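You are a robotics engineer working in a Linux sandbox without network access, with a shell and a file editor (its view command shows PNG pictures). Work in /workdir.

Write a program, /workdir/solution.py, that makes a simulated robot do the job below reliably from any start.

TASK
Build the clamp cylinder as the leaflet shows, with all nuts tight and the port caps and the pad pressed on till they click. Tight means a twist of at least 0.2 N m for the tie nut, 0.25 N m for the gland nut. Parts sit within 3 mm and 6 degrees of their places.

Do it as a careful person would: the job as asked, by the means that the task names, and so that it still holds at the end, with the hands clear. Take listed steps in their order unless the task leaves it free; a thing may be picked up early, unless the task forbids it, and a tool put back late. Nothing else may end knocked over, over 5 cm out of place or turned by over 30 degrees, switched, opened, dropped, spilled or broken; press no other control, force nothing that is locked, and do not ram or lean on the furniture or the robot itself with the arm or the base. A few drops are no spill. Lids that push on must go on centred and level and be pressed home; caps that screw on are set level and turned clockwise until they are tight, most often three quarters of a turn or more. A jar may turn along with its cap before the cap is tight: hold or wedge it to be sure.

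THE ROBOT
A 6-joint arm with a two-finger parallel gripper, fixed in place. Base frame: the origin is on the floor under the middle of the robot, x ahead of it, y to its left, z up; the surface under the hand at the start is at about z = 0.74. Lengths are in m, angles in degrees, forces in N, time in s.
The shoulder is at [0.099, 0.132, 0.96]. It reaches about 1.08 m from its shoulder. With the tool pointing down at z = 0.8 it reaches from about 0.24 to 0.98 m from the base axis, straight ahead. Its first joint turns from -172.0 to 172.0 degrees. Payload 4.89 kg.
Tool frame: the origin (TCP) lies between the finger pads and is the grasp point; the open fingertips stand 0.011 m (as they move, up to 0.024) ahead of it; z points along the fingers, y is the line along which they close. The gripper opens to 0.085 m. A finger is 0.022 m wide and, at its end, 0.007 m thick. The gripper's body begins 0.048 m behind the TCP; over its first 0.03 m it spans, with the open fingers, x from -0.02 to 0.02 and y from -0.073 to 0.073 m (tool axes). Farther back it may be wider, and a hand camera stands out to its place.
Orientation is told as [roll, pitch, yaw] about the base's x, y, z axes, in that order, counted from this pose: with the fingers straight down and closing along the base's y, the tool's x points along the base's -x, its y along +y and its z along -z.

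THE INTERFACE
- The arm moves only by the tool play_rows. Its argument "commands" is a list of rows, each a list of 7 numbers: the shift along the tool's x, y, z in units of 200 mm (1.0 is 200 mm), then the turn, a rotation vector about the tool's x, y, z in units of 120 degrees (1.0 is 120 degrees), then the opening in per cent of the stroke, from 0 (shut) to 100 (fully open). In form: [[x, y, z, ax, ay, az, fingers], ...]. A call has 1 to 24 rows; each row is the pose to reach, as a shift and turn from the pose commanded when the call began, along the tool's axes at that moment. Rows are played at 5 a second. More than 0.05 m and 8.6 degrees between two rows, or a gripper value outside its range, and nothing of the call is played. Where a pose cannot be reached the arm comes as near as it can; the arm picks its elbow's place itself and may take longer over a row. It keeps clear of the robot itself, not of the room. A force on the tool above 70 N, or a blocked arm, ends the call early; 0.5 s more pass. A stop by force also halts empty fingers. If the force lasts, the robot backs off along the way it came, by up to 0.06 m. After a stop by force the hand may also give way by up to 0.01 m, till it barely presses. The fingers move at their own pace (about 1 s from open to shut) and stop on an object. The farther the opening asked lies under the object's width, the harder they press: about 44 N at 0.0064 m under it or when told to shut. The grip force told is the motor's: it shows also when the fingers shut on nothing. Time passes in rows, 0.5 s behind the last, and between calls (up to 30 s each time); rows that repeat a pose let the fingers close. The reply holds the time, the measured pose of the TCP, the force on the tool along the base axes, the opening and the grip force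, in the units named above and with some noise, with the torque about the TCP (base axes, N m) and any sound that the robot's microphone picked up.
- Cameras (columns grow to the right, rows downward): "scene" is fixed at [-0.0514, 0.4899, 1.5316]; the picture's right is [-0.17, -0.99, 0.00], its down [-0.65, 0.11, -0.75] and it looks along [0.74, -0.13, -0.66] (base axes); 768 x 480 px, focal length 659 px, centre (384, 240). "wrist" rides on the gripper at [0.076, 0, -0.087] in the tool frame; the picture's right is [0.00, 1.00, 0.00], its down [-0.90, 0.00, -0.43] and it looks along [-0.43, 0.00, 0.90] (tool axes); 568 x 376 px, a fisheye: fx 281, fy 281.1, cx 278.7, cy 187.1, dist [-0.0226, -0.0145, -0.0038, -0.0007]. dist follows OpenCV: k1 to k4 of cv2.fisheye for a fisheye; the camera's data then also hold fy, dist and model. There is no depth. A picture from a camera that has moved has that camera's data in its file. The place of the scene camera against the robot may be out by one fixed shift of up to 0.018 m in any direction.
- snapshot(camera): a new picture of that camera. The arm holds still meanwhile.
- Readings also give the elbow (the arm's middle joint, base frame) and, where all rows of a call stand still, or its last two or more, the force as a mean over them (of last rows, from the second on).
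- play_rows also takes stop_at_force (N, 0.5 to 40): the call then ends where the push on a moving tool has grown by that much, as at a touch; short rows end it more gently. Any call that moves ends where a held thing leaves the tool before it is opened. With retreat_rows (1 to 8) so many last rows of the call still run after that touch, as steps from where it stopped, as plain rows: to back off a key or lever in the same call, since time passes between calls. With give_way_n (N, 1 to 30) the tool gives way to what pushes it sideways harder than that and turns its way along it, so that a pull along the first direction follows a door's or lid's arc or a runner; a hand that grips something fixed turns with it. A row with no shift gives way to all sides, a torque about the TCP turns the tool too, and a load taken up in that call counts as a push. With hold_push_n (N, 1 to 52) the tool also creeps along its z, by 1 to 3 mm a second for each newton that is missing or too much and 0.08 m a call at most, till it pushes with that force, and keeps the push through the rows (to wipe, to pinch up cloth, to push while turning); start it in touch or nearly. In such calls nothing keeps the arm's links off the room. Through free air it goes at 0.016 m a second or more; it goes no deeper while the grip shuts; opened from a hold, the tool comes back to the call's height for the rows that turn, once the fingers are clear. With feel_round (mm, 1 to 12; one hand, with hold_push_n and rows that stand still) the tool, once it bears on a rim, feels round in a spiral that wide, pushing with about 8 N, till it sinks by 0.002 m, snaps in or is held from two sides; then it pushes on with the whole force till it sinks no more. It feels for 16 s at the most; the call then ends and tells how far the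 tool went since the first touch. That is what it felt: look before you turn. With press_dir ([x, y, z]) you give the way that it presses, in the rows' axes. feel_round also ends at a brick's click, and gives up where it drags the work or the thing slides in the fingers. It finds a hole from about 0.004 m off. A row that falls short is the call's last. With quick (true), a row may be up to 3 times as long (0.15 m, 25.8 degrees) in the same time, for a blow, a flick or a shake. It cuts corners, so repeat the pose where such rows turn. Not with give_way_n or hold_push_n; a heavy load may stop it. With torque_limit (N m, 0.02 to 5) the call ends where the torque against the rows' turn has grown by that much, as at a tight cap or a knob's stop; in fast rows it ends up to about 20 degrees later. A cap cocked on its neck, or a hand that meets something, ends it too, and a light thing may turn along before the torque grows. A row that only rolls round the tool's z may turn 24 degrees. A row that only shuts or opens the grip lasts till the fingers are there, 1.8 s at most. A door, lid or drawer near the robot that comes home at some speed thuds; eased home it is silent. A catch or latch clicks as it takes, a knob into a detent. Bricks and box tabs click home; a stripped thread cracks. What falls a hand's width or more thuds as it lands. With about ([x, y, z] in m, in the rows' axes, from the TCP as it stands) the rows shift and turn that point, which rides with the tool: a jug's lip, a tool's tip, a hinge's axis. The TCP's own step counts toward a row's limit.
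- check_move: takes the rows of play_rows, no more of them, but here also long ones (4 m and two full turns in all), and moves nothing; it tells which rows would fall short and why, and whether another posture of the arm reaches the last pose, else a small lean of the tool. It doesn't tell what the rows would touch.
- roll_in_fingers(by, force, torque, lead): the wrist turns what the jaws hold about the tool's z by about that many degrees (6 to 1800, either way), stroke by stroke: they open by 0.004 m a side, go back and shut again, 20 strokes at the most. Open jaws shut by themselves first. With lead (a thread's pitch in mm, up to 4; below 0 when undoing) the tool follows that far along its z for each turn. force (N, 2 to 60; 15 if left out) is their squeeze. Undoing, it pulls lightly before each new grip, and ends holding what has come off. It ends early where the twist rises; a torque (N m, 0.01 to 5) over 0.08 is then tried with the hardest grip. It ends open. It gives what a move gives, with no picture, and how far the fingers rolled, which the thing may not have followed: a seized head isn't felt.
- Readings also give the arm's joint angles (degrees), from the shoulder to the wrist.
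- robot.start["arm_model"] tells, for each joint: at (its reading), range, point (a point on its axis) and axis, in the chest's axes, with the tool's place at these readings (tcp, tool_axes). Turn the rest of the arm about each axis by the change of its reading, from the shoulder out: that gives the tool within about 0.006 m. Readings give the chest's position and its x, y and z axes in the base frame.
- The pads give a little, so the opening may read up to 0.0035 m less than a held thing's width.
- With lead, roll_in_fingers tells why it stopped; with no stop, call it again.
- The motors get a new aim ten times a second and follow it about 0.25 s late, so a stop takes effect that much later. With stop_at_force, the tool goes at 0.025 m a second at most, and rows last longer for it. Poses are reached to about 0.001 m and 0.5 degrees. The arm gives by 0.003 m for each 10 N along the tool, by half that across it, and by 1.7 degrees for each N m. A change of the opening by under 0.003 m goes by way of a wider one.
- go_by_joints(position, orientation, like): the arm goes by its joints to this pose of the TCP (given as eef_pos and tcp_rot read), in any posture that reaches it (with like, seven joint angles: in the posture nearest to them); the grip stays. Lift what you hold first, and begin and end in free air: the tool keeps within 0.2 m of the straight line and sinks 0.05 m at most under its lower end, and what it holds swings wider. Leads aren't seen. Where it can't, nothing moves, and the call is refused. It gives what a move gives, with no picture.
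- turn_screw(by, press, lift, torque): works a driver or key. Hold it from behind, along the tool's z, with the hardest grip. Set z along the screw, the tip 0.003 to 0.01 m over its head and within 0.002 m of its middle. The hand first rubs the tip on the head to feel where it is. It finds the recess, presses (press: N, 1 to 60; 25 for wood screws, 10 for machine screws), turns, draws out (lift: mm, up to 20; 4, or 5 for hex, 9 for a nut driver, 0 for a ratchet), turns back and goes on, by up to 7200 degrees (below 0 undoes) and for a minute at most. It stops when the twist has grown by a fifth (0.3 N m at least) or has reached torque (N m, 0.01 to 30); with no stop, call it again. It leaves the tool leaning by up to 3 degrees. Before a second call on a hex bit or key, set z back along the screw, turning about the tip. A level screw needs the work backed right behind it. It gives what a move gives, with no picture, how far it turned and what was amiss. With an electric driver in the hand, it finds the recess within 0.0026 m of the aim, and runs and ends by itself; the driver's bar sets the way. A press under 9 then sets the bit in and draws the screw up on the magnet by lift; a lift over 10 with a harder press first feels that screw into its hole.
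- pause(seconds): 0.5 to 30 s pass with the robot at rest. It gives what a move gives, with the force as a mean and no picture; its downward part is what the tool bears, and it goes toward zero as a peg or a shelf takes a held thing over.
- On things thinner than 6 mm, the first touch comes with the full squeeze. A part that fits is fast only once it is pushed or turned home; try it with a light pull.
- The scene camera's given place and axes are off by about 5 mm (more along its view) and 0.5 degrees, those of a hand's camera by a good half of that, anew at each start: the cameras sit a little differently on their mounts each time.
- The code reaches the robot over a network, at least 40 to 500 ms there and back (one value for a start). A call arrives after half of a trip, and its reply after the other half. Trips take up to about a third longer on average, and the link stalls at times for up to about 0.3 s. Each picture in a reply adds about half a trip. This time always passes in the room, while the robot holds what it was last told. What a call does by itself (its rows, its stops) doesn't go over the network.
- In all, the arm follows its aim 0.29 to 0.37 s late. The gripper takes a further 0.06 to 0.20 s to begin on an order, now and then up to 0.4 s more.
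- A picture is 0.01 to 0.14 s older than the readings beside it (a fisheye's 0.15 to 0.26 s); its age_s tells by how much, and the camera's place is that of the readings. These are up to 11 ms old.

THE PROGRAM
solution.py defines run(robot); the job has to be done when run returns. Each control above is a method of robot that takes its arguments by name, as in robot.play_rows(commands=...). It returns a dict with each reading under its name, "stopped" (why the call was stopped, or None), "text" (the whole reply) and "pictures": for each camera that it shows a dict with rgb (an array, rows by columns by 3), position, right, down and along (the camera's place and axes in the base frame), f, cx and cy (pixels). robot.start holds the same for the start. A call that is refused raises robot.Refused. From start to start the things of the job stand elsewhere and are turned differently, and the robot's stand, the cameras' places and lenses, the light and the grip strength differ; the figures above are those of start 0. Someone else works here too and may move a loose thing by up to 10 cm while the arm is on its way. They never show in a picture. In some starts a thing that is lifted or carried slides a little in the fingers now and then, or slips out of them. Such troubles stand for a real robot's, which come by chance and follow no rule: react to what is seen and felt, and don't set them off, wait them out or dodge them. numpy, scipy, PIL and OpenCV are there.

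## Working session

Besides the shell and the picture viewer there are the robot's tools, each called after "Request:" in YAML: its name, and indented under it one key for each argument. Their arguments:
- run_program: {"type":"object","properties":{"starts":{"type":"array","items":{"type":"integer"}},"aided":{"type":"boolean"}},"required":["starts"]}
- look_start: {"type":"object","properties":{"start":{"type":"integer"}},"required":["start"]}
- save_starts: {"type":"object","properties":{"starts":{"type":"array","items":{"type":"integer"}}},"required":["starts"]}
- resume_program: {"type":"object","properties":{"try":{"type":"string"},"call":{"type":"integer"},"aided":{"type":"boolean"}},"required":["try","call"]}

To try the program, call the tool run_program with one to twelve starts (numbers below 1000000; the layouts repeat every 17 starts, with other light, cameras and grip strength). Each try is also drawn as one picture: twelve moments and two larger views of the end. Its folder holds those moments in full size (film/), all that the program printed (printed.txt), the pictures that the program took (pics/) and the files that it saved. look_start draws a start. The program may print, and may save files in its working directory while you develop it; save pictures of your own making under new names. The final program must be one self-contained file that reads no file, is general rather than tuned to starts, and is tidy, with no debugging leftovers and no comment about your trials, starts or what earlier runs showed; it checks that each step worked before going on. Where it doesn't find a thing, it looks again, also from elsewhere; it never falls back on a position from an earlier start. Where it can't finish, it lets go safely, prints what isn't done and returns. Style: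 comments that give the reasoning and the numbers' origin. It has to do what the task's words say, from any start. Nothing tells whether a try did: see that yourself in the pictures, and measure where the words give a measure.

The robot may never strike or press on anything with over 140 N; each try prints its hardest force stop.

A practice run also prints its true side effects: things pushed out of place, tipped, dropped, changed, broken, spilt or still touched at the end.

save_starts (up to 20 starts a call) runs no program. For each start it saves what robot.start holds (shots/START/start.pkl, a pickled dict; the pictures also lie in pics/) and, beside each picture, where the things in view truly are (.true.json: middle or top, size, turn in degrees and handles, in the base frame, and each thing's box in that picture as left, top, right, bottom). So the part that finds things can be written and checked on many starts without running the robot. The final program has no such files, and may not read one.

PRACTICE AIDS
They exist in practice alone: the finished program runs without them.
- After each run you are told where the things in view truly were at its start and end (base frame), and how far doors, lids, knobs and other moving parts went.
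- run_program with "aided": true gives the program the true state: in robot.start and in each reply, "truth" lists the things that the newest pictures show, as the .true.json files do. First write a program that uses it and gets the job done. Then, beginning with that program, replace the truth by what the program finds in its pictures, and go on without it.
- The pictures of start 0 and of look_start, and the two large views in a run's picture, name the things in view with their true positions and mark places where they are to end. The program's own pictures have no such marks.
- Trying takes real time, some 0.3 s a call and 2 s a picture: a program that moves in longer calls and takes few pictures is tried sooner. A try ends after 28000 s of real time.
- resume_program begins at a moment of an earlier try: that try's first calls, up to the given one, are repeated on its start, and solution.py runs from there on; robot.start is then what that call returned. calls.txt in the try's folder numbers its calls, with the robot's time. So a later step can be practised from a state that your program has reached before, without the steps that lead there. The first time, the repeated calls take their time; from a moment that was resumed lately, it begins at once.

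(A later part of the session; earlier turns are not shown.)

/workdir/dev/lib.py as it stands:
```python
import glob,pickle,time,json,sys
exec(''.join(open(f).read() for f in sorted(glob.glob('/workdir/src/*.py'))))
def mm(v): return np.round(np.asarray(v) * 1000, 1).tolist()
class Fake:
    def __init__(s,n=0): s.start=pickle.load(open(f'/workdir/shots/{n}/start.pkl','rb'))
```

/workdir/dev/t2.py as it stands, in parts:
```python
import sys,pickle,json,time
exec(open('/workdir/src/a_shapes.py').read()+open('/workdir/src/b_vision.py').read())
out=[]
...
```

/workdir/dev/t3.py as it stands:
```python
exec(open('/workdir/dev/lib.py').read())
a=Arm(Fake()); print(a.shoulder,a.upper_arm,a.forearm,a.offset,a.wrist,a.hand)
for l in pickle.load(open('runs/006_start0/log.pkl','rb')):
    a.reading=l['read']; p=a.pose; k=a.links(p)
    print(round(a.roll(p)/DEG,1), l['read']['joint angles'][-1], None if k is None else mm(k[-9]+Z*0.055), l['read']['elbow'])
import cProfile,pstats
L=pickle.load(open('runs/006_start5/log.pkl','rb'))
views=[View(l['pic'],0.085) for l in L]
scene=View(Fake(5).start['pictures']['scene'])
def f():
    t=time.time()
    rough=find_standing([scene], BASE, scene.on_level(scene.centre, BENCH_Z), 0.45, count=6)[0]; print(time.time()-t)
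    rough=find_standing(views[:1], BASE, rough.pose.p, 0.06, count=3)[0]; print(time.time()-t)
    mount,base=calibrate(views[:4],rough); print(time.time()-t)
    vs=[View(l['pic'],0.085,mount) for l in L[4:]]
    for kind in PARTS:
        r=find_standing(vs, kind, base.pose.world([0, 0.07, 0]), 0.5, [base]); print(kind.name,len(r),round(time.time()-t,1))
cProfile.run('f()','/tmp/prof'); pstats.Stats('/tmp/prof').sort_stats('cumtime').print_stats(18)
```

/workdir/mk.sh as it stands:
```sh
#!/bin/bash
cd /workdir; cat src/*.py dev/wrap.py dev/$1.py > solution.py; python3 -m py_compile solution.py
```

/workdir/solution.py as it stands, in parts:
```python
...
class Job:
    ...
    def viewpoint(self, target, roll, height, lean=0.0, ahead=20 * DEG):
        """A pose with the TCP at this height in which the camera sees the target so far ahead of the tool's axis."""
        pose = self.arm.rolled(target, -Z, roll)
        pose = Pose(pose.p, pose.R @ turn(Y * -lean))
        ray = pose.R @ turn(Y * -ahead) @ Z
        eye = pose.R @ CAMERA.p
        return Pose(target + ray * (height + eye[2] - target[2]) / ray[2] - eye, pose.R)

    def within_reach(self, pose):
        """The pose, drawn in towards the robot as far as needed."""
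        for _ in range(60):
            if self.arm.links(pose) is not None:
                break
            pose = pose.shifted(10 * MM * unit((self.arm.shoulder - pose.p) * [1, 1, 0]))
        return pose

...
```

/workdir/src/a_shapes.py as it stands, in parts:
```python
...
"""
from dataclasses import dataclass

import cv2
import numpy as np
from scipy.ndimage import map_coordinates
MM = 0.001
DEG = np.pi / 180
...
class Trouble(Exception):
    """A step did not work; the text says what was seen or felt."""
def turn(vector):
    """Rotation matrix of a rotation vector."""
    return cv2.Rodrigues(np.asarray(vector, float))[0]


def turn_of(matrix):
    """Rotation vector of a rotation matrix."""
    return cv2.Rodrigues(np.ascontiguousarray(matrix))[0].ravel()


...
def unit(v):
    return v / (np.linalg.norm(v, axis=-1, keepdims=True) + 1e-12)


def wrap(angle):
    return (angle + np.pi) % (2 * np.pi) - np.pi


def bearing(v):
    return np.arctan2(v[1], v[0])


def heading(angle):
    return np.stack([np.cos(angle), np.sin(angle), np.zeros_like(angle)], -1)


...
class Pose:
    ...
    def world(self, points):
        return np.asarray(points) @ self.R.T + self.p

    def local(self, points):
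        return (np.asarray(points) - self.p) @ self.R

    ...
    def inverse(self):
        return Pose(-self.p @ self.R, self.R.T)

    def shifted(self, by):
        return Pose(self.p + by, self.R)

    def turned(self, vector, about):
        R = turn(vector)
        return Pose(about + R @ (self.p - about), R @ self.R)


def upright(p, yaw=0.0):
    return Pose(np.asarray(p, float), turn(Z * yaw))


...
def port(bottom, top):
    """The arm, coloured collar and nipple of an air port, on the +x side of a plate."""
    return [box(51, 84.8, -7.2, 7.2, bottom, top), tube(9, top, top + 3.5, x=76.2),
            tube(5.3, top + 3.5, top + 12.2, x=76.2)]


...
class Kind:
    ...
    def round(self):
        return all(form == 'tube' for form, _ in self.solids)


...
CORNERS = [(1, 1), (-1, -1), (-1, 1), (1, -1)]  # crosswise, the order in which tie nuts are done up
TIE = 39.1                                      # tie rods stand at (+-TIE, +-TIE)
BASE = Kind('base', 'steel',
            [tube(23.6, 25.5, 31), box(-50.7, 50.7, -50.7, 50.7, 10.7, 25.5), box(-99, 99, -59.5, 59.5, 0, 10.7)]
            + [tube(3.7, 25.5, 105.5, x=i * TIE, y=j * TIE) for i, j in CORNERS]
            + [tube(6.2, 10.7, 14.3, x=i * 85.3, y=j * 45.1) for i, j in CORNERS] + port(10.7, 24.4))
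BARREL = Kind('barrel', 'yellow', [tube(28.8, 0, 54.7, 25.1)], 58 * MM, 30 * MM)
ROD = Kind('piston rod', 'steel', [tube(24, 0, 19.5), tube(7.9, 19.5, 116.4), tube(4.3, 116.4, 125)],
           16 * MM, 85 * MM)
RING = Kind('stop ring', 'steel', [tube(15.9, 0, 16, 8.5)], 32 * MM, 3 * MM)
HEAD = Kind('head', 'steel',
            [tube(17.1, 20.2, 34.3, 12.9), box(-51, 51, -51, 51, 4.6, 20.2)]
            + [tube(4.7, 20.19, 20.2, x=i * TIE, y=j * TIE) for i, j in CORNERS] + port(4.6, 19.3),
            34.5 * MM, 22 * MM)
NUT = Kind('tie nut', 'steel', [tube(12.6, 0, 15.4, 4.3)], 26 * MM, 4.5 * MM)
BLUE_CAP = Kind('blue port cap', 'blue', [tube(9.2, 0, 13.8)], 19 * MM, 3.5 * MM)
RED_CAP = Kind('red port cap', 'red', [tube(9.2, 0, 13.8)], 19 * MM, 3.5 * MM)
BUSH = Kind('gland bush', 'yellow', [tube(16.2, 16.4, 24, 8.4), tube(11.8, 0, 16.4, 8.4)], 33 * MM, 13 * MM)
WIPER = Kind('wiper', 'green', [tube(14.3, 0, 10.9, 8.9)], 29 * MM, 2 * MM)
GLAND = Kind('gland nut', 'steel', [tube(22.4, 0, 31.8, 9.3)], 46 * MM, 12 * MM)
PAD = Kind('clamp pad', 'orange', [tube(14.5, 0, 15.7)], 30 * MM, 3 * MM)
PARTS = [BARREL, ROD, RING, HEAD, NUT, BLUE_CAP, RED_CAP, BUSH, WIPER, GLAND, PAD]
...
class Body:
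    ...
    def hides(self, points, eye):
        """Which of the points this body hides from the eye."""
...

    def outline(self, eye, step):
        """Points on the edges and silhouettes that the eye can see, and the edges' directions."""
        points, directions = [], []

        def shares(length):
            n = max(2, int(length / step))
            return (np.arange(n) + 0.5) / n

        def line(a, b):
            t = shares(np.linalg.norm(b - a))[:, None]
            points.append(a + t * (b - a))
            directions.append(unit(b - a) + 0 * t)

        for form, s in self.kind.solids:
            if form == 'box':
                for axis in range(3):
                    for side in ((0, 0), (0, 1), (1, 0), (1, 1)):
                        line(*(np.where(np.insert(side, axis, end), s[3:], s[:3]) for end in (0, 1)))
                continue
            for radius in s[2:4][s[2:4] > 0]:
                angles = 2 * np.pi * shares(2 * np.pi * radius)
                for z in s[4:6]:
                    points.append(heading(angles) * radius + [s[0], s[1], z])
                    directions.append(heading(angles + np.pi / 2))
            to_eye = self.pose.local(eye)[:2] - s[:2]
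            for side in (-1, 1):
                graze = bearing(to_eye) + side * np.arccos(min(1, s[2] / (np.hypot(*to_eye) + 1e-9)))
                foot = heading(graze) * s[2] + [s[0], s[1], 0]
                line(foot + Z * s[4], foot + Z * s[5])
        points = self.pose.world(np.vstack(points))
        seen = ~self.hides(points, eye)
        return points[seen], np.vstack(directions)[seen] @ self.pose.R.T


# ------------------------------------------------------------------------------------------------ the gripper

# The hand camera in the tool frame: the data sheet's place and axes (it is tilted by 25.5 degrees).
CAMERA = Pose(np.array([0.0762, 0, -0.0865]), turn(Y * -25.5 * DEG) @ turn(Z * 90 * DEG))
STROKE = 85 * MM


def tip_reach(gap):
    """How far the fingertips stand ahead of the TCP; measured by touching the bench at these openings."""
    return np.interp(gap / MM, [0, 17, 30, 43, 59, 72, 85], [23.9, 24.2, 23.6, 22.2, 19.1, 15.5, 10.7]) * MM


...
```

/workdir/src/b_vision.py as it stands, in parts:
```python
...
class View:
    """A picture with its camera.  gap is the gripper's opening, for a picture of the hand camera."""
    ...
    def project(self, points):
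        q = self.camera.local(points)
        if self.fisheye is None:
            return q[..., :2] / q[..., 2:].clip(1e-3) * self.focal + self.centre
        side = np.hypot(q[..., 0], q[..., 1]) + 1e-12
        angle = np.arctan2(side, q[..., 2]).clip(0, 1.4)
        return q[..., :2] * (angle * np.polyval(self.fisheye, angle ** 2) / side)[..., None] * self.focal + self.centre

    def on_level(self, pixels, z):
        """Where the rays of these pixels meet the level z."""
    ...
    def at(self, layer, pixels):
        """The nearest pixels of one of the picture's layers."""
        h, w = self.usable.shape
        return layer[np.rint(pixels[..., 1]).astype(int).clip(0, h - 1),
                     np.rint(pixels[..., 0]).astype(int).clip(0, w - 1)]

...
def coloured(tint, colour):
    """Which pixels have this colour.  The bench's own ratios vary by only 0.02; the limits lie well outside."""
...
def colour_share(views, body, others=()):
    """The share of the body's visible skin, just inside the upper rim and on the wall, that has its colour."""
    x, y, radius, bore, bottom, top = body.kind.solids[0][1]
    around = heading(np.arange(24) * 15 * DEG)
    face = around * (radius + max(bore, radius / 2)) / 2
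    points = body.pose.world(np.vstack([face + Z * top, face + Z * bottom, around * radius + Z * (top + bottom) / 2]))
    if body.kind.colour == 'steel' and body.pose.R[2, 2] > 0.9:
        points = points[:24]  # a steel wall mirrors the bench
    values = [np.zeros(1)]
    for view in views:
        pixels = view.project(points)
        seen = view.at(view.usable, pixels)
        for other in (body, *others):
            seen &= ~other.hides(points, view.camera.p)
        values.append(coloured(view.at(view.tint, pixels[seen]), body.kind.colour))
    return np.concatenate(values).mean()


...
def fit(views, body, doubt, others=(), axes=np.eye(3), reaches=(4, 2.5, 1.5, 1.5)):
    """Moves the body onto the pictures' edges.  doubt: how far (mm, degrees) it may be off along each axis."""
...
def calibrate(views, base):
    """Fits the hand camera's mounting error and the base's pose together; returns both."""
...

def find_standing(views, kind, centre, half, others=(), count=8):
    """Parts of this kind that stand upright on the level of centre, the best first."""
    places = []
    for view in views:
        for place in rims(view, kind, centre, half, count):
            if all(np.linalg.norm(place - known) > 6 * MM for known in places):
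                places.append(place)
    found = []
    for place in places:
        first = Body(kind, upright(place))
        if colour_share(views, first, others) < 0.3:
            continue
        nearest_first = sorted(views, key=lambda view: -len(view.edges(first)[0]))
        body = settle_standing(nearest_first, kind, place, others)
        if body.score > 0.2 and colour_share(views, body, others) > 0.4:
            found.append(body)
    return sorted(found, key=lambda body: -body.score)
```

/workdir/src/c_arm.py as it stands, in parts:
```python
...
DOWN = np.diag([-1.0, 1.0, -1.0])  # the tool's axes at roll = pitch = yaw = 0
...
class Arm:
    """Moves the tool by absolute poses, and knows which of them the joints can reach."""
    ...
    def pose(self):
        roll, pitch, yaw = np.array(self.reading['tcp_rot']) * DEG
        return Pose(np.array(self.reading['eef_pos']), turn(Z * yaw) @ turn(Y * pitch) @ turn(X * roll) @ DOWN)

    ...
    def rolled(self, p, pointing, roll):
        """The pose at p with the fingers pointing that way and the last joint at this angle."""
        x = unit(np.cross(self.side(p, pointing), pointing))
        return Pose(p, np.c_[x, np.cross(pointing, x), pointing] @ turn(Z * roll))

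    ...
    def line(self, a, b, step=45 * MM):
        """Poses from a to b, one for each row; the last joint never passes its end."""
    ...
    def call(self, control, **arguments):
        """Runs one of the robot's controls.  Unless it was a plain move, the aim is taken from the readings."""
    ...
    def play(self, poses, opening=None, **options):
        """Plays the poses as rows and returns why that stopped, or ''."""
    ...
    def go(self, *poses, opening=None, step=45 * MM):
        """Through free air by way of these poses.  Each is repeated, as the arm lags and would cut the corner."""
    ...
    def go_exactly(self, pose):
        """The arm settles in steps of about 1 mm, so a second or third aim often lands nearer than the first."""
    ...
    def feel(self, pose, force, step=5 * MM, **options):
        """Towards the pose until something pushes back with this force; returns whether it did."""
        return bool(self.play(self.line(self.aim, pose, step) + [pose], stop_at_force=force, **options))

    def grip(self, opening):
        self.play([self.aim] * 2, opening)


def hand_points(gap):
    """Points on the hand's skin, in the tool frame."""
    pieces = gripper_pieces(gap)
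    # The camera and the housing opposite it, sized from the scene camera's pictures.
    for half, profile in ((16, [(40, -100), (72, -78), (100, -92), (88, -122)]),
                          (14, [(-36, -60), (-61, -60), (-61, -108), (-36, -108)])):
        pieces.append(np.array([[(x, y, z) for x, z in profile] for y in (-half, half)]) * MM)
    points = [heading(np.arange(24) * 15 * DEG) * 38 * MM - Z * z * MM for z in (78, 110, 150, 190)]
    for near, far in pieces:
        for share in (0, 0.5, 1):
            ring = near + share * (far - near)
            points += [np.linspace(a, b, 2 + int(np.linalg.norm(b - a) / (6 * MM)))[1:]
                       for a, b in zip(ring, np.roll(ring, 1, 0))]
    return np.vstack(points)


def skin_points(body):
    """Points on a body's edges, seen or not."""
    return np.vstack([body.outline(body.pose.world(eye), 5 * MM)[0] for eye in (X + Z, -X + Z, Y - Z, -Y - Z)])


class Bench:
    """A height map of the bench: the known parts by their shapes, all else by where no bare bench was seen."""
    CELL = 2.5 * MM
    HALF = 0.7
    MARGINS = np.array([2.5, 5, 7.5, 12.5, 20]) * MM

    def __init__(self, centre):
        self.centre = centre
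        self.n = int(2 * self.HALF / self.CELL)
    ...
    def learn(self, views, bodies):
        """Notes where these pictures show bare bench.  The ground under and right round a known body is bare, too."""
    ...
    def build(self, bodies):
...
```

```bash
cd /workdir; python3 - <<'E'
s=open('src/a_shapes.py').read()
a=s.index("    def outline(self, eye, step):"); b=s.index("# ------------------------------------------------------------------------------------------------ the gripper")
s=s[:a]+'''    def outline(self, eye, step):
        """Points on the edges and silhouettes that the eye can see, and the edges' directions."""
        step = 1.25 ** np.round(np.log(step) / np.log(1.25))  # a few fixed steps, so that edge_points() can cache
        points, directions = ([table] for table in edge_points(self.kind, step))
        to_eye = self.pose.local(eye)
        for x, y, radius, _, bottom, top in (size for form, size in self.kind.solids if form == 'tube'):
            away = to_eye[:2] - (x, y)
            grazes = bearing(away) + np.array([-1, 1]) * np.arccos(min(1, radius / (np.hypot(*away) + 1e-9)))
            heights = bottom + shares(top - bottom, step) * (top - bottom)
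            points.append((heading(grazes)[:, None] * radius + (x, y, 0) + heights[:, None] * Z).reshape(-1, 3))
            directions.append(np.tile(Z, (2 * len(heights), 1)))
        points = self.pose.world(np.vstack(points))
        seen = ~self.hides(points, eye)
        return points[seen], np.vstack(directions)[seen] @ self.pose.R.T


def shares(length, step):
    n = max(2, int(length / step))
    return (np.arange(n) + 0.5) / n


@cache
def edge_points(kind, step):
    """Points about a step apart on all edges of a kind of part, and the edges' directions, in its own frame."""
    points, directions = [], []
    for form, s in kind.solids:
        if form == 'box':
            for axis, side in product(range(3), product((0, 1), repeat=2)):
                a, b = (np.where(np.insert(side, axis, end), s[3:], s[:3]) for end in (0, 1))
                points.append(a + shares(np.linalg.norm(b - a), step)[:, None] * (b - a))
                directions.append(np.tile(np.eye(3)[axis], (len(points[-1]), 1)))
        else:
            for radius, z in product(s[2:4][s[2:4] > 0], s[4:6]):
                angles = 2 * np.pi * shares(2 * np.pi * radius, step)
                points.append(heading(angles) * radius + [s[0], s[1], z])
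                directions.append(heading(angles + np.pi / 2))
    return np.vstack(points), np.vstack(directions)


'''+s[b:]
s=s.replace("from dataclasses import dataclass\n","from dataclasses import dataclass\nfrom functools import cache\nfrom itertools import product\n")
open('src/a_shapes.py','w').write(s)
s=open('src/c_arm.py').read()
a=s.index("def skin_points(body):"); b=s.index("class Bench:")
s=s[:a]+s[b:]
s=s.replace("def hand_points(gap):","@cache\ndef hand_points(gap):")
open('src/c_arm.py','w').write(s)
s=open('src/b_vision.py').read()
s=s.replace('''    if body.kind.colour == 'steel' and body.pose.R[2, 2] > 0.9:
        points = points[:24]  # a steel wall mirrors the bench
''','''    if body.kind.colour == 'steel' and body.pose.R[2, 2] > 0.9:
        points = points[:24]  # a steel wall mirrors the bench
''')
s=s.replace('''        if colour_share(views, first, others) < 0.3:
            continue
''','''        if colour_share(views, first, others) < 0.3 or not (kind.round or on_plate(views, first)):
            continue
''')
s=s.replace('''def find_standing(''','''def on_plate(views, body):
    """Whether the ring that was found has a plate round it, as the head's neck and the base's spigot have."""
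    plate = body.kind.solids[1][1]
    points = body.pose.world(heading(np.arange(24) * 15 * DEG) * 0.8 * plate[3] + Z * plate[5])
    bench = [view.at(coloured(view.tint, 'bench'), pixels)[view.at(view.usable, pixels)]
             for view in views for pixels in [view.project(points)]]
    return np.concatenate([[True], *bench]).mean() < 0.3


def find_standing(''')
open('src/b_vision.py','w').write(s)
E
python3 dev/t3.py 2>&1 | cut -c1-170 | sed -n 10,45p
```

```text
0.7559847831726074
1.6329317092895508
2.0713250637054443
barrel 1 3.0
piston rod 2 4.9
stop ring 11 6.8
head 3 9.9
tie nut 9 11.7
blue port cap 1 12.3
red port cap 1 13.7
gland bush 1 14.8
wiper 1 15.5
gland nut 7 17.1
clamp pad 1 17.7
Mon Dec 21 18:08:00 2026    /tmp/prof

         2870205 function calls (2865909 primitive calls) in 17.729 seconds

   Ordered by: cumulative time
   List reduced from 257 to 18 due to restriction <18>

   ncalls  tottime  percall  cumtime  percall filename:lineno(function)
        1    0.000    0.000   17.730   17.730 {built-in method builtins.exec}
        1    0.002    0.002   17.730   17.730 <string>:1(<module>)
        1    0.000    0.000   17.729   17.729 /workdir/dev/t3.py:10(f)
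       13    0.005    0.000   17.122    1.317 <string>:544(find_standing)
      123    0.005    0.000    7.802    0.063 <string>:516(settle_standing)
       46    0.771    0.017    7.324    0.159 <string>:492(rims)
     3127    0.184    0.000    5.916    0.002 <string>:317(edges)
      136    0.170    0.001    5.914    0.043 <string>:429(fit)
     6371    2.071    0.000    4.293    0.001 <string>:157(hides)
     1584    0.043    0.000    3.767    0.002 <string>:421(edge_equations)
     3127    0.617    0.000    3.345    0.001 <string>:179(outline)
      568    0.011    0.000    2.791    0.005 <string>:379(agreement)
   138414    2.199    0.000    2.199    0.000 {method 'reduce' of 'numpy.ufunc' objects}
     1523    1.821    0.001    2.187    0.001 <string>:355(edginess)
```

```bash
cd /workdir; cat > src/d_job.py <<'E'


# ------------------------------------------------------------------------------------------------ the job

BENCH_Z = 0.74
SQUARE = (0, 90, 180, 270)


@dataclass(frozen=True)
class Place:
    """Where a part belongs; mm and degrees in the base's frame, whose x points to the blue port."""
    kind: Kind
    home: tuple              # its foot when it is home
    entry: float             # height at which its foot meets the first thing that it has to fit
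    facings: tuple = SQUARE  # bearings of the hand camera that leave room for the hand


LEAFLET = [Place(BARREL, (0, 0, 25.5), 31), Place(ROD, (0, 0, 31), 80.5), Place(RING, (0, 0, 50.5), 156),
           Place(HEAD, (0, 0, 75.8), 101),
           *(Place(NUT, (i * TIE, j * TIE, 96), 105.5, (45 * i * j - 45, 45 * i * j + 135)) for i, j in CORNERS),
           Place(BLUE_CAP, (76.2, 0, 28), 36.7, (0,)), Place(RED_CAP, (-76.2, 0, 98.6), 107.3),
           Place(BUSH, (0, 0, 93.6), 156), Place(WIPER, (0, 0, 117.6), 156), Place(GLAND, (0, 0, 100), 156),
           Place(PAD, (0, 0, 147.4), 156)]


class Job:
    def __init__(self, robot):
        self.robot = robot
        self.arm = Arm(robot)
        self.mount = Pose(np.zeros(3), np.eye(3))
        self.base = self.bench = None
        self.loose = []    # parts on the bench
        self.mounted = []  # the base and what has been put on it
        self.held = None   # the part in the fingers, in the tool frame

    @property
    def bodies(self):
        return self.loose + self.mounted

    def look(self, camera='wrist'):
        picture = self.robot.snapshot(camera=camera)['pictures'][camera]
        return View(picture, self.arm.gap, self.mount) if camera == 'wrist' else View(picture)

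    def viewpoint(self, target, roll, height, lean=0.0, ahead=20 * DEG):
        """A pose with the TCP at this height in which the camera sees the target so far ahead of the tool's axis."""
        pose = self.arm.rolled(target, -Z, roll)
        pose = Pose(pose.p, pose.R @ turn(Y * -lean))
        ray = pose.R @ turn(Y * -ahead) @ Z
        eye = pose.R @ CAMERA.p
        return self.within_reach(Pose(target + ray * (height + eye[2] - target[2]) / ray[2] - eye, pose.R))

    def within_reach(self, pose):
        """The pose, drawn in towards the robot as far as needed."""
        for _ in range(60):
            if self.arm.links(pose) is not None:
                break
            pose = pose.shifted(10 * MM * unit((self.arm.shoulder - pose.p) * [1, 1, 0]))
        return pose

    def find_base(self):
        scene = View(self.robot.start['pictures']['scene'])
        found = find_standing([scene], BASE, scene.on_level(scene.centre, BENCH_Z), 0.45, count=6)
        rough = found[0]
        views = []
        for roll, lean in ((-120, 0), (-40, 15), (40, -15), (120, 0)):
            pose = self.viewpoint(rough.pose.p + Z * 0.04, roll * DEG, BENCH_Z + 0.175, lean * DEG)
            if not views:
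                self.arm.go(Pose(pose.p * [1, 1, 0] + Z * self.arm.aim.p[2], pose.R), pose, opening=STROKE)
            else:
                self.arm.go(pose)
            views.append(self.look())
            if len(views) == 1:
                rough = find_standing(views, BASE, rough.pose.p, 0.06, count=3)[0]
        self.mount, self.base = calibrate(views, rough)
        self.mounted = [self.base]
        self.bench = Bench(self.base.pose.p)
        return views

    def survey(self, near_views):
        views = []
        for x, y in ((-0.22, -0.03), (-0.22, 0.2), (0.22, 0.2), (0.22, -0.03)):
            target = self.base.pose.world([x, y, 0])
            pose = self.arm.rolled(target, -Z, 0)
            roll = wrap(bearing(pose.R[:, 0]) - bearing(self.base.pose.R[:, 1]))
            self.arm.go(self.viewpoint(target, roll, BENCH_Z + 0.30, ahead=12 * DEG))
            views.append(self.look())
        found = []
        for kind in PARTS:
            found += find_standing(views, kind, self.base.pose.world([0, 0.07, 0]), 0.5, self.mounted)
        for body in sorted(found, key=lambda body: -body.score):
            if body.score > 0.3 and all(np.linalg.norm((body.pose.p - other.pose.p)) > 0.02 for other in self.bodies):
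                self.loose.append(body)
        self.bench.learn(views + near_views, self.bodies)

    # ---- carrying

    def room(self, pose):
        """The margin that the arm, the hand and the held part keep from all things at this pose; -1 out of reach."""
        links = self.arm.links(pose)
        if links is None:
            return -1
        points = [links, pose.world(hand_points(round(self.arm.opening, 3)))]
        if self.held:
            points.append((pose @ self.held.pose).world(edge_points(self.held.kind, 5 * MM)[0]))
        return self.bench.room(np.vstack(points))

    def travel(self, goal, opening=None):
        """Up, across on the lowest level that is clear, and down to the goal."""
        start = self.arm.aim
        self.arm.opening = self.arm.opening if opening is None else opening
        self.bench.build(self.bodies)
        for level in np.arange(max(start.p[2], goal.p[2]), BENCH_Z + 0.36, 10 * MM):
            a, b = (self.within_reach(pose.shifted(Z * (level - pose.p[2]))) for pose in (start, goal))
            if all(self.room(pose) >= 12 * MM for pose in self.arm.line(a, b, 15 * MM)):
                break
        corners = [pose for pose, end in ((a, start), (b, goal)) if np.linalg.norm(pose.p - end.p) > MM]
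        self.arm.go(*corners, goal)

    def grasp_of(self, part, facing, lean):
        """The tool's pose on a standing part, with the camera at this bearing and the fingers leaning from it."""
        axes = turn(Z * (facing + np.pi)) @ DOWN @ turn(Y * -lean)
        # A leaning finger's lower corner (11 mm from its middle) has to stay 2 mm over the bench.
        tips = part.pose.p + Z * max(part.kind.tips, 2 * MM + 11 * MM * abs(np.sin(lean)))
        tips = tips - heading(facing) * 7 * MM * np.sin(lean)
        return Pose(tips - axes[:, 2] * tip_reach(part.kind.width), axes)

    def plan_grasp(self, part):
        """The facing, lean and opening that leave the most room, with as little lean and roll as can be."""
        self.bench.build([body for body in self.bodies if body is not part])
        best = -np.inf, None
        for lean in np.array([0, 12, 20, 27, 34, 41]) * DEG:
            for facing, spare in product(np.arange(0, 360, 15) * DEG, (16 * MM, 8 * MM)):
                grasp = self.grasp_of(part, facing, lean)
                self.arm.opening = part.kind.width + spare
                if self.arm.links(grasp.shifted(Z * HOVER)) is None:
                    continue
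                room = min(self.room(grasp), 12.5 * MM)
                merit = room / MM + spare / MM / 4 - 1.5 * abs(self.arm.roll(grasp))
                if room > 0 and merit > best[0]:
                    best = merit, (facing, lean, self.arm.opening)
            if best[1]:
                return best[1]
        raise Trouble(f'there is no room for the fingers at the {part.kind.name}')

    def pick(self, part):
        kind = part.kind
        facing, lean, opening = self.plan_grasp(part)
        self.travel(self.grasp_of(part, facing, lean).shifted(Z * HOVER), opening)
        view = self.look()
        seen = fit([view], part, (5, 5, 0, 0, 0, 0 if kind.round else 3), self.bodies)
        note('pick', kind.name, mm(seen.pose.p), 'moved', mm(seen.pose.p - part.pose.p), round(seen.score, 2), round(facing / DEG), round(lean / DEG), mm(opening))
        grasp = self.grasp_of(seen, facing, lean)
        self.arm.go(grasp.shifted(Z * (kind.height - kind.tips + 8 * MM)))
        if self.arm.feel(grasp, 5):
            raise Trouble('the fingers met something')
        self.arm.grip(0)
        self.loose.remove(part)
        self.held = Body(kind, self.arm.pose.inverse() @ seen.pose)
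        self.held.pose.p[1] = 0
        note('gap', self.arm.gap, 'held', mm(self.held.pose.p))
        self.measure_held()

    def measure_held(self):
        view, tool = self.look(), self.arm.pose
        body = Body(self.held.kind, tool @ self.held.pose)
        spin = 0 if body.kind.round else 3
        firm = fit([view], body, (2, 1, 0, 0, 0, spin), self.bodies, tool.R)
        free = fit([view], firm, (3, 1, 4, 0.5, 3, spin), self.bodies, tool.R)
        for b in (firm, free):
            h = tool.inverse() @ b.pose
            note('in hand', mm(h.p), np.round(turn_of(h.R @ self.held.pose.R.T) / DEG, 2), round(b.score, 2))
        self.held = Body(body.kind, tool.inverse() @ firm.pose)
        return view

    def tool_at(self, place, facing):
        """The tool's pose with the held part at its home, and the camera at this bearing if the part is round."""
        home = self.base.pose @ upright(np.array(place.home) * MM, np.pi)
        tool = home @ self.held.pose.inverse()
        if place.kind.round:
            tool = tool.turned(Z * (bearing(self.base.pose.R[:, 0]) + facing - bearing(tool.R[:, 0])), home.p)
        return tool

    def bring(self, place):
        """Carries the held part to just over its place, and returns the tool's pose for the part at home."""
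        facing = min(np.array(place.facings) * DEG, key=lambda f: abs(self.arm.roll(self.tool_at(place, f))))
        over = Z * (place.entry - place.home[2] + 14) * MM
        self.travel(self.tool_at(place, facing).shifted(over))
        view = self.measure_held()
        for body in self.mounted:
            b = fit([view], body, (2, 2, 0, 0, 0, 0), self.mounted + [Body(self.held.kind, self.arm.pose @ self.held.pose)])
            note('  target', body.kind.name, mm(self.base.pose.local(b.pose.p)), round(b.score, 2))
        return self.tool_at(place, facing)


HOVER = 60 * MM
E
cat > dev/wrap.py <<'E'


# ---- development harness (not part of the final program)
import pickle, time, os, sys
REC = None
class Rec:
    def __init__(s, robot):
        global REC
        REC = s
        s.r = robot; s.start = robot.start; s.Refused = robot.Refused; s.n = 0; s.pics = []; s.f = open('trace.txt', 'w'); s.t0 = time.time(); s.t = robot.start.get('t', 0); s.last = {k: v for k, v in s.start.items() if k not in ('pictures', 'truth')}; s.job = None
    def __getattr__(s, name):
        def f(**kw):
            r = getattr(s.r, name)(**kw); s.n += 1
            if name == 'snapshot':
                print(s.n, 'snap', len(s.pics), file=s.f, flush=True); s.pics.append(dict(pic=r['pictures'][kw['camera']], n=s.n, read=s.last, truth=r.get('truth'), state=state_of(s.job) if s.job and s.job.base else None))
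            else:
                s.last = {k: v for k, v in r.items() if k not in ('pictures', 'truth')}; s.t = r.get('t', s.t)
                known = ('t:', 'eef_pos', 'tcp_rot', 'force:', 'mean force', 'ft_torque', 'finger_gap', 'gripper_force', 'joint angles', 'elbow', 'joints allow', 'chest')
                extra = ' | '.join(l for l in r['text'].splitlines() if not l.startswith(known))
                extra = extra.replace('the force on the tool changed by as much as was asked', 'FORCE').split("; the commanded pose now lies")[0] + ''.join(' | ' + l for l in r['text'].splitlines() if 'sound' in l)
                o = ' '.join(f'{k[:9]}={v}' for k, v in kw.items() if k != 'commands')
                j = s.job; p = np.array(r['eef_pos'])
                if j and j.base:
                    ro, pi, ya = np.array(r['tcp_rot']) * DEG
                    tool = Pose(p, turn(Z * ya) @ turn(Y * pi) @ turn(X * ro) @ DOWN)
                    p = ('foot', mm(j.base.pose.local((tool @ j.held.pose).p))) if j.held else ('tcp', mm(j.base.pose.local(p)))
                    F, T = (np.round(np.array(v) @ j.base.pose.R, 2).tolist() for v in (r.get('mean force', r.get('force')), r['ft_torque']))
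                    F = np.round(F, 1).tolist()
                else: p = ('', mm(p)); F = T = ''
                print(s.n, 't%.0f/%.0f' % (s.t, time.time() - s.t0), name[:4], len(kw.get('commands', [])), o, *p, r.get('tcp_rot'), 'F', F, 'T', T, 'g', mm(r.get('finger_gap')), round(r.get('gripper_force')), extra, file=s.f, flush=True)
            return r
        return f
    def save(s):
        pickle.dump(s.pics, open('log.pkl', 'wb'))
def note(*a):
    print('   #', *a, file=REC.f, flush=True)
def mm(v): return np.round(np.asarray(v) * 1000, 1).tolist()
def pack(b): return b and (b.kind.name, b.pose.p.copy(), b.pose.R.copy(), b.score)
def unpack(t): return t and Body({k.name: k for k in PARTS + [BASE]}[t[0]], Pose(t[1], t[2]), t[3])
def state_of(j):
    return dict(mount=(j.mount.p, j.mount.R), loose=[pack(b) for b in j.loose], mounted=[pack(b) for b in j.mounted], held=pack(j.held))
def checkpoint(j, name):
    d = state_of(j); d.update(bare=j.bench.bare, aim=(j.arm.aim.p, j.arm.aim.R), opening=j.arm.opening, n=REC.n, start={k: REC.start[k] for k in ('arm_model', 'chest position')})
    pickle.dump(d, open(f'ck_{name}.pkl', 'wb')); note('CHECKPOINT', name, 'call', REC.n)
def resume(robot, path):
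    d = pickle.load(open(path, 'rb')); r = Rec(robot); r.start = {**r.start, **d['start']}; r.n = d['n']
    j = Job(r); r.job = j; j.mount = Pose(*d['mount']); j.loose = [unpack(t) for t in d['loose']]; j.mounted = [unpack(t) for t in d['mounted']]
    j.base = j.mounted[0]; j.held = unpack(d['held']); j.bench = Bench(j.base.pose.p); j.bench.bare = d['bare']; j.arm.aim = Pose(*d['aim']); j.arm.opening = d['opening']
    return r, j
E
cat > dev/x2.py <<'E'
def simple(j, place, stop=None):
    part = min((b for b in j.loose if b.kind is place.kind), key=lambda b: -b.score)
    j.pick(part)
    goal = j.bring(place)
    j.arm.go_exactly(goal.shifted(Z * (place.entry - place.home[2] + 4) * MM))
    end = goal.shifted(Z * ((stop - place.home[2]) if stop else -2) * MM)
    hit = j.arm.feel(end, 6, 2 * MM)
    j.arm.call('pause', seconds=0.5)
    z = j.base.pose.local((j.arm.pose @ j.held.pose).p)[2]
    if z > (stop or place.home[2]) * MM + 2 * MM:
        j.arm.play([j.arm.aim] * 2, hold_push_n=12, feel_round=3)
        j.arm.feel(j.arm.aim.shifted(Z * (end.p[2] - j.arm.aim.p[2])), 6, 2 * MM)
    j.mounted.append(Body(place.kind, j.base.pose @ upright(np.array(place.home) * MM, np.pi)))
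    j.arm.grip(place.kind.width + 10 * MM); j.held = None
    j.arm.go(j.arm.aim.shifted(Z * (BENCH_Z + 0.195 - j.arm.aim.p[2])))
    v = j.look()
    b = fit([v], j.mounted[-1], (2, 2, 2, 0, 0, 0 if place.kind.round else 2), j.mounted)
    note('placed', mm(j.base.pose.local(b.pose.p)), round(b.score, 2))
def run(robot):
    r=Rec(robot); j=Job(r); r.job=j
    try:
        v=j.find_base(); j.survey(v); print(len(j.loose),'parts',min(b.score for b in j.loose)); j.arm.call('pause',seconds=0.5)
        checkpoint(j,'survey')
        simple(j, LEAFLET[0]); simple(j, LEAFLET[1]); simple(j, LEAFLET[2], 88); j.arm.call('pause',seconds=0.5)
        checkpoint(j,'ring')
        simple(j, LEAFLET[3]); j.arm.call('pause',seconds=0.5)
        checkpoint(j,'head')
    finally: r.save()
E
./mk.sh x2
```

```text
(no output)
```

Request:
run_program:
  starts: [0]

```text
start 0: the program ran to its end; ended at 153 s after 77 calls; force stops 0; side effects: none; picture: runs/007_start0/film.png
truly, at the start (base frame, m): cylinder barrel middle [0.538, 0.715, 0.767], turned -56.0 degrees; piston rod middle [0.618, 0.312, 0.802], turned 96.0 degrees; stop ring middle [0.48, 0.367, 0.748], turned 134.0 degrees; cylinder head middle [0.678, 0.541, 0.757], turned -50.0 degrees; gland bush middle [0.758, 0.02, 0.752], turned -40.0 degrees; wiper middle [0.699, 0.222, 0.745], turned 161.0 degrees; tie nut middle [0.526, 0.487, 0.748], turned -128.0 degrees; tie nut middle [0.63, 0.458, 0.748], turned -46.0 degrees; tie nut middle [0.945, 0.074, 0.748], turned 120.0 degrees; tie nut middle [0.52, 0.408, 0.748], turned 148.0 degrees; port cap middle [0.479, 0.537, 0.747], turned 31.0 degrees; port cap middle [0.814, 0.447, 0.747], turned 78.0 degrees; gland nut middle [0.945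, -0.022, 0.756], turned 70.0 degrees; clamp pad middle [0.887, 0.365, 0.748], turned -18.0 degrees
truly, at the end (base frame, m): cylinder barrel middle [0.742, 0.347, 0.793], turned -132.0 degrees; piston rod middle [0.742, 0.347, 0.835], turned 125.0 degrees; cylinder head middle [0.755, 0.335, 0.834], turned -45.0 degrees; gland bush middle [0.758, 0.02, 0.752], turned -40.0 degrees; wiper middle [0.699, 0.222, 0.745], turned 161.0 degrees; tie nut middle [0.526, 0.487, 0.748], turned -128.0 degrees; tie nut middle [0.63, 0.458, 0.748], turned -46.0 degrees; tie nut middle [0.945, 0.074, 0.748], turned 120.0 degrees; tie nut middle [0.52, 0.408, 0.748], turned 148.0 degrees; port cap middle [0.479, 0.537, 0.747], turned 31.0 degrees; port cap middle [0.814, 0.447, 0.747], turned 78.0 degrees; gland nut middle [0.945, -0.022, 0.756], turned 70.0 degrees; clamp pad middle [0.887, 0.365, 0.748], turned -18.0 degrees; scrap tray middle [0.905, 0.226, 0.754], turned -45.0 degrees; leaflet middle [0.908, 0.554, 0.873], turned -45.0 degrees
14 parts 0.4521481130091113
```

```bash
cd /workdir; tail -n +18 runs/007_start0/trace.txt | cut -c1-420
```

```text
   # CHECKPOINT survey call 17
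18 t59/87 play 17  tcp [406.7, -117.4, 109.1] [0.0, 0.2, 120.1] F [-0.6, -1.0, -0.6] T [0.0, -0.01, -0.03] g 74.6 0 
19 snap 8
   # pick barrel [538.3, 715.7, 740.1] moved [-0.3, -2.2, 0.0] 0.68 300 0 74.0
20 t60/91 play 2  tcp [405.7, -115.8, 81.4] [0.1, 0.2, 120.1] F [-0.4, 0.7, -0.4] T [-0.01, 0.02, -0.02] g 74.6 0 
21 t63/94 play 8 stop_at_f=5 tcp [406.0, -114.8, 49.5] [0.1, 0.2, 120.1] F [0.6, -0.7, 0.1] T [0.02, 0.01, 0.01] g 74.6 0 
22 t65/97 play 2  tcp [406.1, -114.7, 49.7] [0.1, 0.2, 120.1] F [-0.1, -0.2, 0.3] T [0.05, 0.09, 0.0] g 58.2 43 
   # gap 0.0582 held [-0.0, 0.0, 49.7]
23 snap 9
   # in hand [0.0, -0.5, 49.7] [0. 0. 0.] 0.59
   # in hand [0.1, -0.4, 48.4] [-0.08 -0.6  -0.  ] 0.6
24 t70/107 play 18  foot [0.8, -0.3, 44.4] [0.3, 0.2, 44.7] F [-0.1, -0.3, -2.9] T [0.0, 0.0, -0.01] g 58.2 44 
25 snap 10
   # in hand [-0.5, -0.3, 49.7] [0. 0. 0.] 0.59
   # in hand [-0.1, -0.2, 49.8] [-0.08  0.45  0.  ] 0.56
   #   target base [0.3, -0.2, 0.0] 0.52
26 t71/113 play 2  foot [0.1, -0.1, 35.2] [0.3, 0.2, 44.7] F [-0.3, -0.0, -2.7] T [0.02, -0.01, -0.03] g 58.2 43 
27 t73/116 play 7 stop_at_f=6 foot [0.0, -0.1, 26.1] [0.1, 0.2, 44.7] F [0.6, 0.3, 3.0] T [0.02, 0.09, 0.02] g 58.2 43 
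28 t74/118 paus 0 seconds=0.5 foot [0.0, -0.1, 26.1] [0.1, 0.2, 44.7] F [0.1, 0.0, 2.4] T [0.03, 0.11, 0.02] g 58.2 43 
29 t76/122 play 2  foot [0.2, 0.0, 26.1] [0.1, 0.2, 44.7] F [0.2, -0.1, -0.0] T [0.01, 0.01, -0.03] g 68.3 0 
30 t78/124 play 4  tcp [0.3, 0.0, 193.1] [0.1, 0.2, 44.7] F [-0.3, -0.8, 0.0] T [0.01, -0.01, 0.0] g 68.3 0 
31 snap 11
   # placed [0.1, 0.2, 26.7] 0.67
32 t81/130 play 7  tcp [63.3, 111.9, 167.7] [0.0, -0.1, 15.1] F [-0.7, 0.3, 0.6] T [-0.04, -0.04, 0.02] g 32.3 0 
33 snap 12
   # pick piston rod [618.2, 312.3, 740.1] moved [-0.2, -0.1, 0.0] 0.56 195 0 32.0
34 t82/135 play 2  tcp [64.0, 112.4, 155.5] [0.0, -0.1, 15.1] F [0.3, -0.1, 0.9] T [-0.01, -0.01, 0.04] g 32.3 0 
35 t85/138 play 11 stop_at_f=5 tcp [63.1, 112.4, 106.5] [0.0, -0.1, 15.1] F [-0.2, 0.1, 0.5] T [-0.0, 0.03, -0.01] g 32.3 0 
36 t87/141 play 2  tcp [63.2, 112.4, 106.6] [0.0, -0.1, 15.1] F [0.3, -0.4, 0.1] T [-0.03, -0.0, 0.01] g 15.3 44 
   # gap 0.0153 held [0.6, 0.0, 106.6]
37 snap 13
   # in hand [0.1, 0.0, 106.6] [0. 0. 0.] 0.63
   # in hand [0.1, -0.0, 106.3] [ 0.16 -0.48  0.  ] 0.63
38 t90/151 play 11  foot [0.2, 0.0, 94.7] [0.0, -0.2, 44.5] F [1.2, 0.4, -2.8] T [0.01, 0.03, 0.02] g 15.3 44 
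39 snap 14
   # in hand [0.8, 0.0, 106.6] [0. 0. 0.] 0.62
   # in hand [0.7, -0.1, 106.3] [ 0.14 -0.22  0.  ] 0.6
   #   target base [0.1, -0.7, 0.0] 0.48
   #   target barrel [0.1, -0.2, 25.5] 0.55
40 t91/157 play 2  foot [0.6, 0.1, 84.6] [0.0, -0.1, 44.5] F [0.0, -0.6, -3.0] T [0.01, 0.0, -0.02] g 15.3 44 
41 t97/166 play 24 stop_at_f=6 foot [0.2, 0.5, 36.2] [0.0, -0.1, 44.5] F [0.1, 0.3, -2.8] T [-0.01, -0.03, 0.0] g 15.3 44 
42 t99/170 play 5 stop_at_f=6 foot [0.1, 0.1, 32.0] [0.0, -0.1, 44.5] F [-0.1, -0.0, -2.1] T [-0.04, 0.01, 0.01] g 15.3 44 stopped in row 5: FORCE
43 t100/172 paus 0 seconds=0.5 foot [0.1, 0.0, 32.1] [0.0, -0.1, 44.5] F [-0.0, 0.2, -2.8] T [-0.02, 0.02, 0.02] g 15.3 44 
44 t101/174 play 2  foot [0.1, 0.0, 32.0] [0.0, -0.1, 44.5] F [-0.1, -0.2, -0.4] T [-0.02, 0.01, 0.0] g 26.3 0 
45 t103/175 play 3  tcp [0.2, -0.7, 194.8] [0.0, -0.2, 44.5] F [0.2, -0.2, 0.6] T [-0.01, -0.0, 0.0] g 26.3 0 
46 snap 15
   # placed [0.3, 0.3, 31.7] 0.44
47 t106/182 play 11  tcp [201.2, 171.0, 86.0] [0.1, 0.1, 30.2] F [-0.4, -0.6, -0.3] T [-0.0, 0.03, -0.04] g 48.1 0 
48 snap 16
   # pick stop ring [480.0, 367.1, 740.1] moved [-0.5, -0.7, 0.0] 0.65 210 0 48.0
49 t107/186 play 2  tcp [200.3, 171.6, 47.7] [0.1, 0.1, 30.2] F [0.1, 1.1, -0.3] T [0.0, -0.01, 0.0] g 48.1 0 
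50 t109/188 play 6 stop_at_f=5 tcp [199.6, 172.6, 26.1] [0.1, 0.1, 30.2] F [0.1, -0.2, -0.4] T [-0.01, 0.03, -0.01] g 48.1 0 
51 t111/192 play 2  tcp [199.7, 172.6, 26.2] [0.1, 0.1, 30.2] F [-0.1, 0.0, 0.3] T [-0.02, 0.01, 0.0] g 30.7 44 
   # gap 0.0307 held [-0.4, 0.0, 26.2]
52 snap 17
   # in hand [-0.8, -0.0, 26.2] [0. 0. 0.] 0.58
   # in hand [-1.6, -0.0, 26.9] [-0.02 -1.28 -0.  ] 0.6
53 t115/200 play 12  foot [-0.5, 0.4, 170.4] [-0.1, 0.2, 44.6] F [-0.0, 0.1, -0.7] T [-0.01, 0.01, 0.0] g 30.7 44 
54 snap 18
   # in hand [-0.5, -0.3, 26.2] [0. 0. 0.] 0.49
   # in hand [-1.3, -0.2, 27.1] [-0.02 -1.35  0.  ] 0.51
   #   target base [0.1, -0.4, 0.0] 0.51
   #   target barrel [-0.1, 0.2, 25.5] 0.68
   #   target piston rod [0.2, -0.2, 31.0] 0.46
55 t116/206 play 2  foot [0.5, -0.1, 160.5] [0.0, 0.2, 44.6] F [0.5, 0.4, -0.5] T [-0.01, 0.01, -0.01] g 30.7 43 
56 t122/217 play 24 stop_at_f=6 foot [0.2, -0.3, 111.5] [0.0, 0.2, 44.6] F [-0.8, -0.3, -0.6] T [-0.02, 0.01, -0.02] g 30.7 44 
57 t125/224 play 13 stop_at_f=6 foot [0.1, -0.2, 88.0] [0.0, 0.2, 44.6] F [0.8, 0.3, 0.6] T [-0.01, 0.02, 0.02] g 30.7 44 
58 t126/226 paus 0 seconds=0.5 foot [0.1, -0.3, 88.1] [0.0, 0.2, 44.6] F [0.0, -0.3, 0.1] T [0.01, 0.04, 0.04] g 30.7 43 
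59 t128/228 play 2  foot [0.1, -0.3, 88.1] [0.0, 0.2, 44.6] F [0.3, -0.0, -0.1] T [0.01, 0.02, -0.02] g 41.9 0 
60 t129/230 play 3  tcp [1.0, 0.5, 194.9] [-0.1, 0.2, 44.6] F [0.4, -0.6, 0.4] T [0.02, -0.02, -0.02] g 41.9 0 
61 snap 19
   # placed [-0.1, -0.2, 51.1] 0.54
62 t130/234 paus 0 seconds=0.5 tcp [1.0, 0.5, 194.7] [0.0, 0.2, 44.6] F [-0.1, 0.2, -0.0] T [0.03, 0.03, 0.0] g 41.9 0 
   # CHECKPOINT ring call 62
63 t133/237 play 9  tcp [200.5, -94.8, 103.9] [-0.1, -0.1, 30.0] F [-0.8, 1.1, -0.7] T [0.01, -0.01, 0.01] g 50.7 0 
64 snap 20
   # pick head [668.2, 554.1, 740.1] moved [-0.6, -0.5, 0.0] 0.64 210 0 50.5
65 t134/242 play 2  tcp [200.4, -93.2, 65.2] [-0.1, -0.1, 30.0] F [0.4, -0.4, -0.7] T [0.01, -0.01, -0.01] g 50.7 0 
66 t136/244 play 6 stop_at_f=5 tcp [200.6, -93.4, 44.9] [-0.1, -0.1, 30.0] F [0.6, -1.0, 0.4] T [0.01, -0.01, 0.02] g 50.7 0 
67 t138/247 play 2  tcp [200.5, -93.5, 45.0] [-0.1, -0.1, 30.0] F [-0.3, -0.0, 0.1] T [0.01, 0.07, -0.03] g 35.4 43 
   # gap 0.0354 held [0.3, 0.0, 45.0]
68 snap 21
   # in hand [0.7, -0.3, 45.0] [ 0.   -0.   -0.09] 0.62
   # in hand [0.7, -0.3, 44.8] [ 0.07  0.01 -0.09] 0.62
69 t142/257 play 14  foot [-0.2, -0.4, 114.3] [0.1, -0.1, 35.4] F [-0.8, 0.4, -4.1] T [-0.01, -0.02, 0.03] g 35.4 44 
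70 snap 22
   # in hand [0.7, 0.1, 45.0] [ 0.    0.   -0.05] 0.6
   # in hand [0.8, 0.1, 44.7] [ 0.1  -0.18 -0.01] 0.6
   #   target base [0.4, -0.5, 0.0] 0.48
   #   target barrel [0.0, 0.0, 25.5] 0.0
   #   target piston rod [-0.0, -1.0, 31.0] 0.54
   #   target stop ring [0.0, 0.0, 50.5] 0.0
71 t144/263 play 2  foot [0.2, -0.7, 104.8] [0.1, -0.1, 35.3] F [0.6, -0.8, -4.3] T [0.0, 0.0, -0.03] g 35.4 44 
72 t148/272 play 17 stop_at_f=6 foot [0.3, -0.2, 76.8] [0.0, -0.1, 35.3] F [0.6, 0.6, -2.8] T [-0.0, 0.03, -0.04] g 35.4 44 stopped in row 17: FORCE
73 t149/274 paus 0 seconds=0.5 foot [0.3, -0.2, 76.8] [0.0, -0.1, 35.3] F [-0.1, 0.3, -2.6] T [0.01, 0.09, 0.01] g 35.4 44 
74 t150/276 play 2  foot [0.3, -0.2, 76.8] [0.0, -0.1, 35.3] F [0.1, 0.2, -0.5] T [-0.01, -0.01, 0.01] g 45.1 0 
75 t152/278 play 3  tcp [1.1, -1.0, 194.6] [0.0, -0.1, 35.3] F [0.7, 0.1, -0.4] T [-0.01, 0.01, 0.01] g 45.1 0 
76 snap 23
   # placed [-0.0, -0.1, 76.9] 0.55
77 t153/282 paus 0 seconds=0.5 tcp [1.1, -1.0, 194.5] [0.0, -0.1, 35.3] F [-0.3, -0.1, -0.1] T [-0.03, -0.03, -0.02] g 45.1 0 
   # CHECKPOINT head call 77
```

View /workdir/runs/007_start0/film.png

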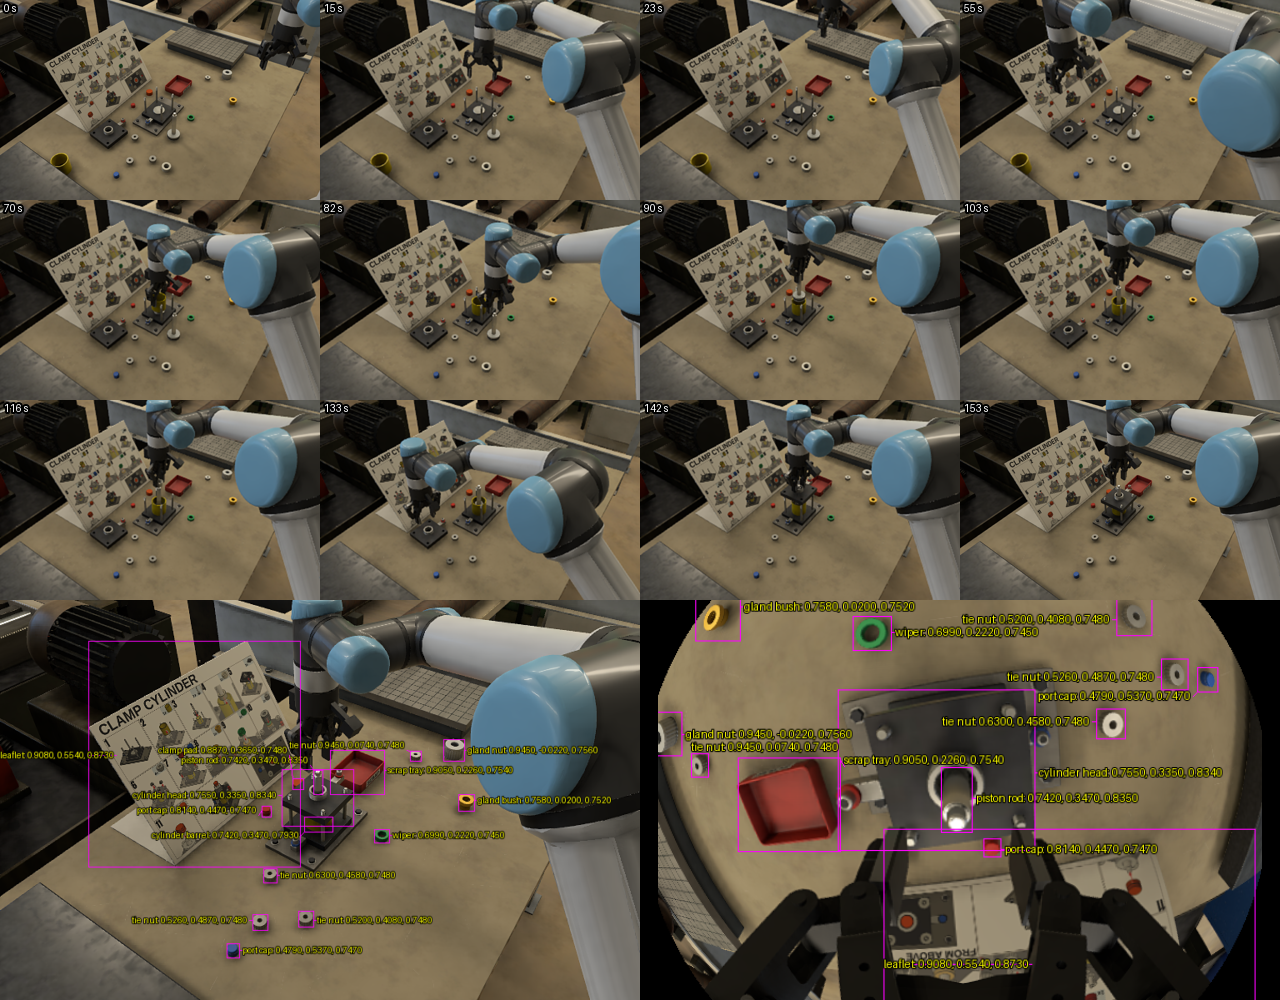

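```bash
cd /workdir; cat > dev/x3.py <<'E'
def run(robot):
    r,j=resume(robot,'/workdir/runs/007_start0/ck_head.pkl')
    try:
        j.mounted[-1]=Body(HEAD,j.mounted[-1].pose.shifted(Z*MM))
        place=LEAFLET[4]
        part = min((b for b in j.loose if b.kind is NUT), key=lambda b: np.linalg.norm(b.pose.p-j.arm.shoulder))
        j.pick(part)
        goal=j.bring(place)
        centre=(goal@j.held.pose).p
        goal=goal.turned(Z*45*DEG,centre)
        j.arm.go_exactly(goal.shifted(Z * (place.entry - place.home[2] + 4) * MM))
        j.arm.feel(goal.shifted(-Z*2*MM),5,1*MM)
        j.arm.call('pause',seconds=0.5)
        checkpoint(j,'nut')
        j.look()
        j.arm.call('roll_in_fingers',by=90,lead=1.25,torque=0.35)
        j.look()
        j.arm.call('roll_in_fingers',by=270,lead=1.25,torque=0.35)
        j.look()
        j.arm.call('roll_in_fingers',by=720,lead=1.25,torque=0.35)
        j.look()
    finally: r.save()
E
./mk.sh x3
```

```text
(no output)
```

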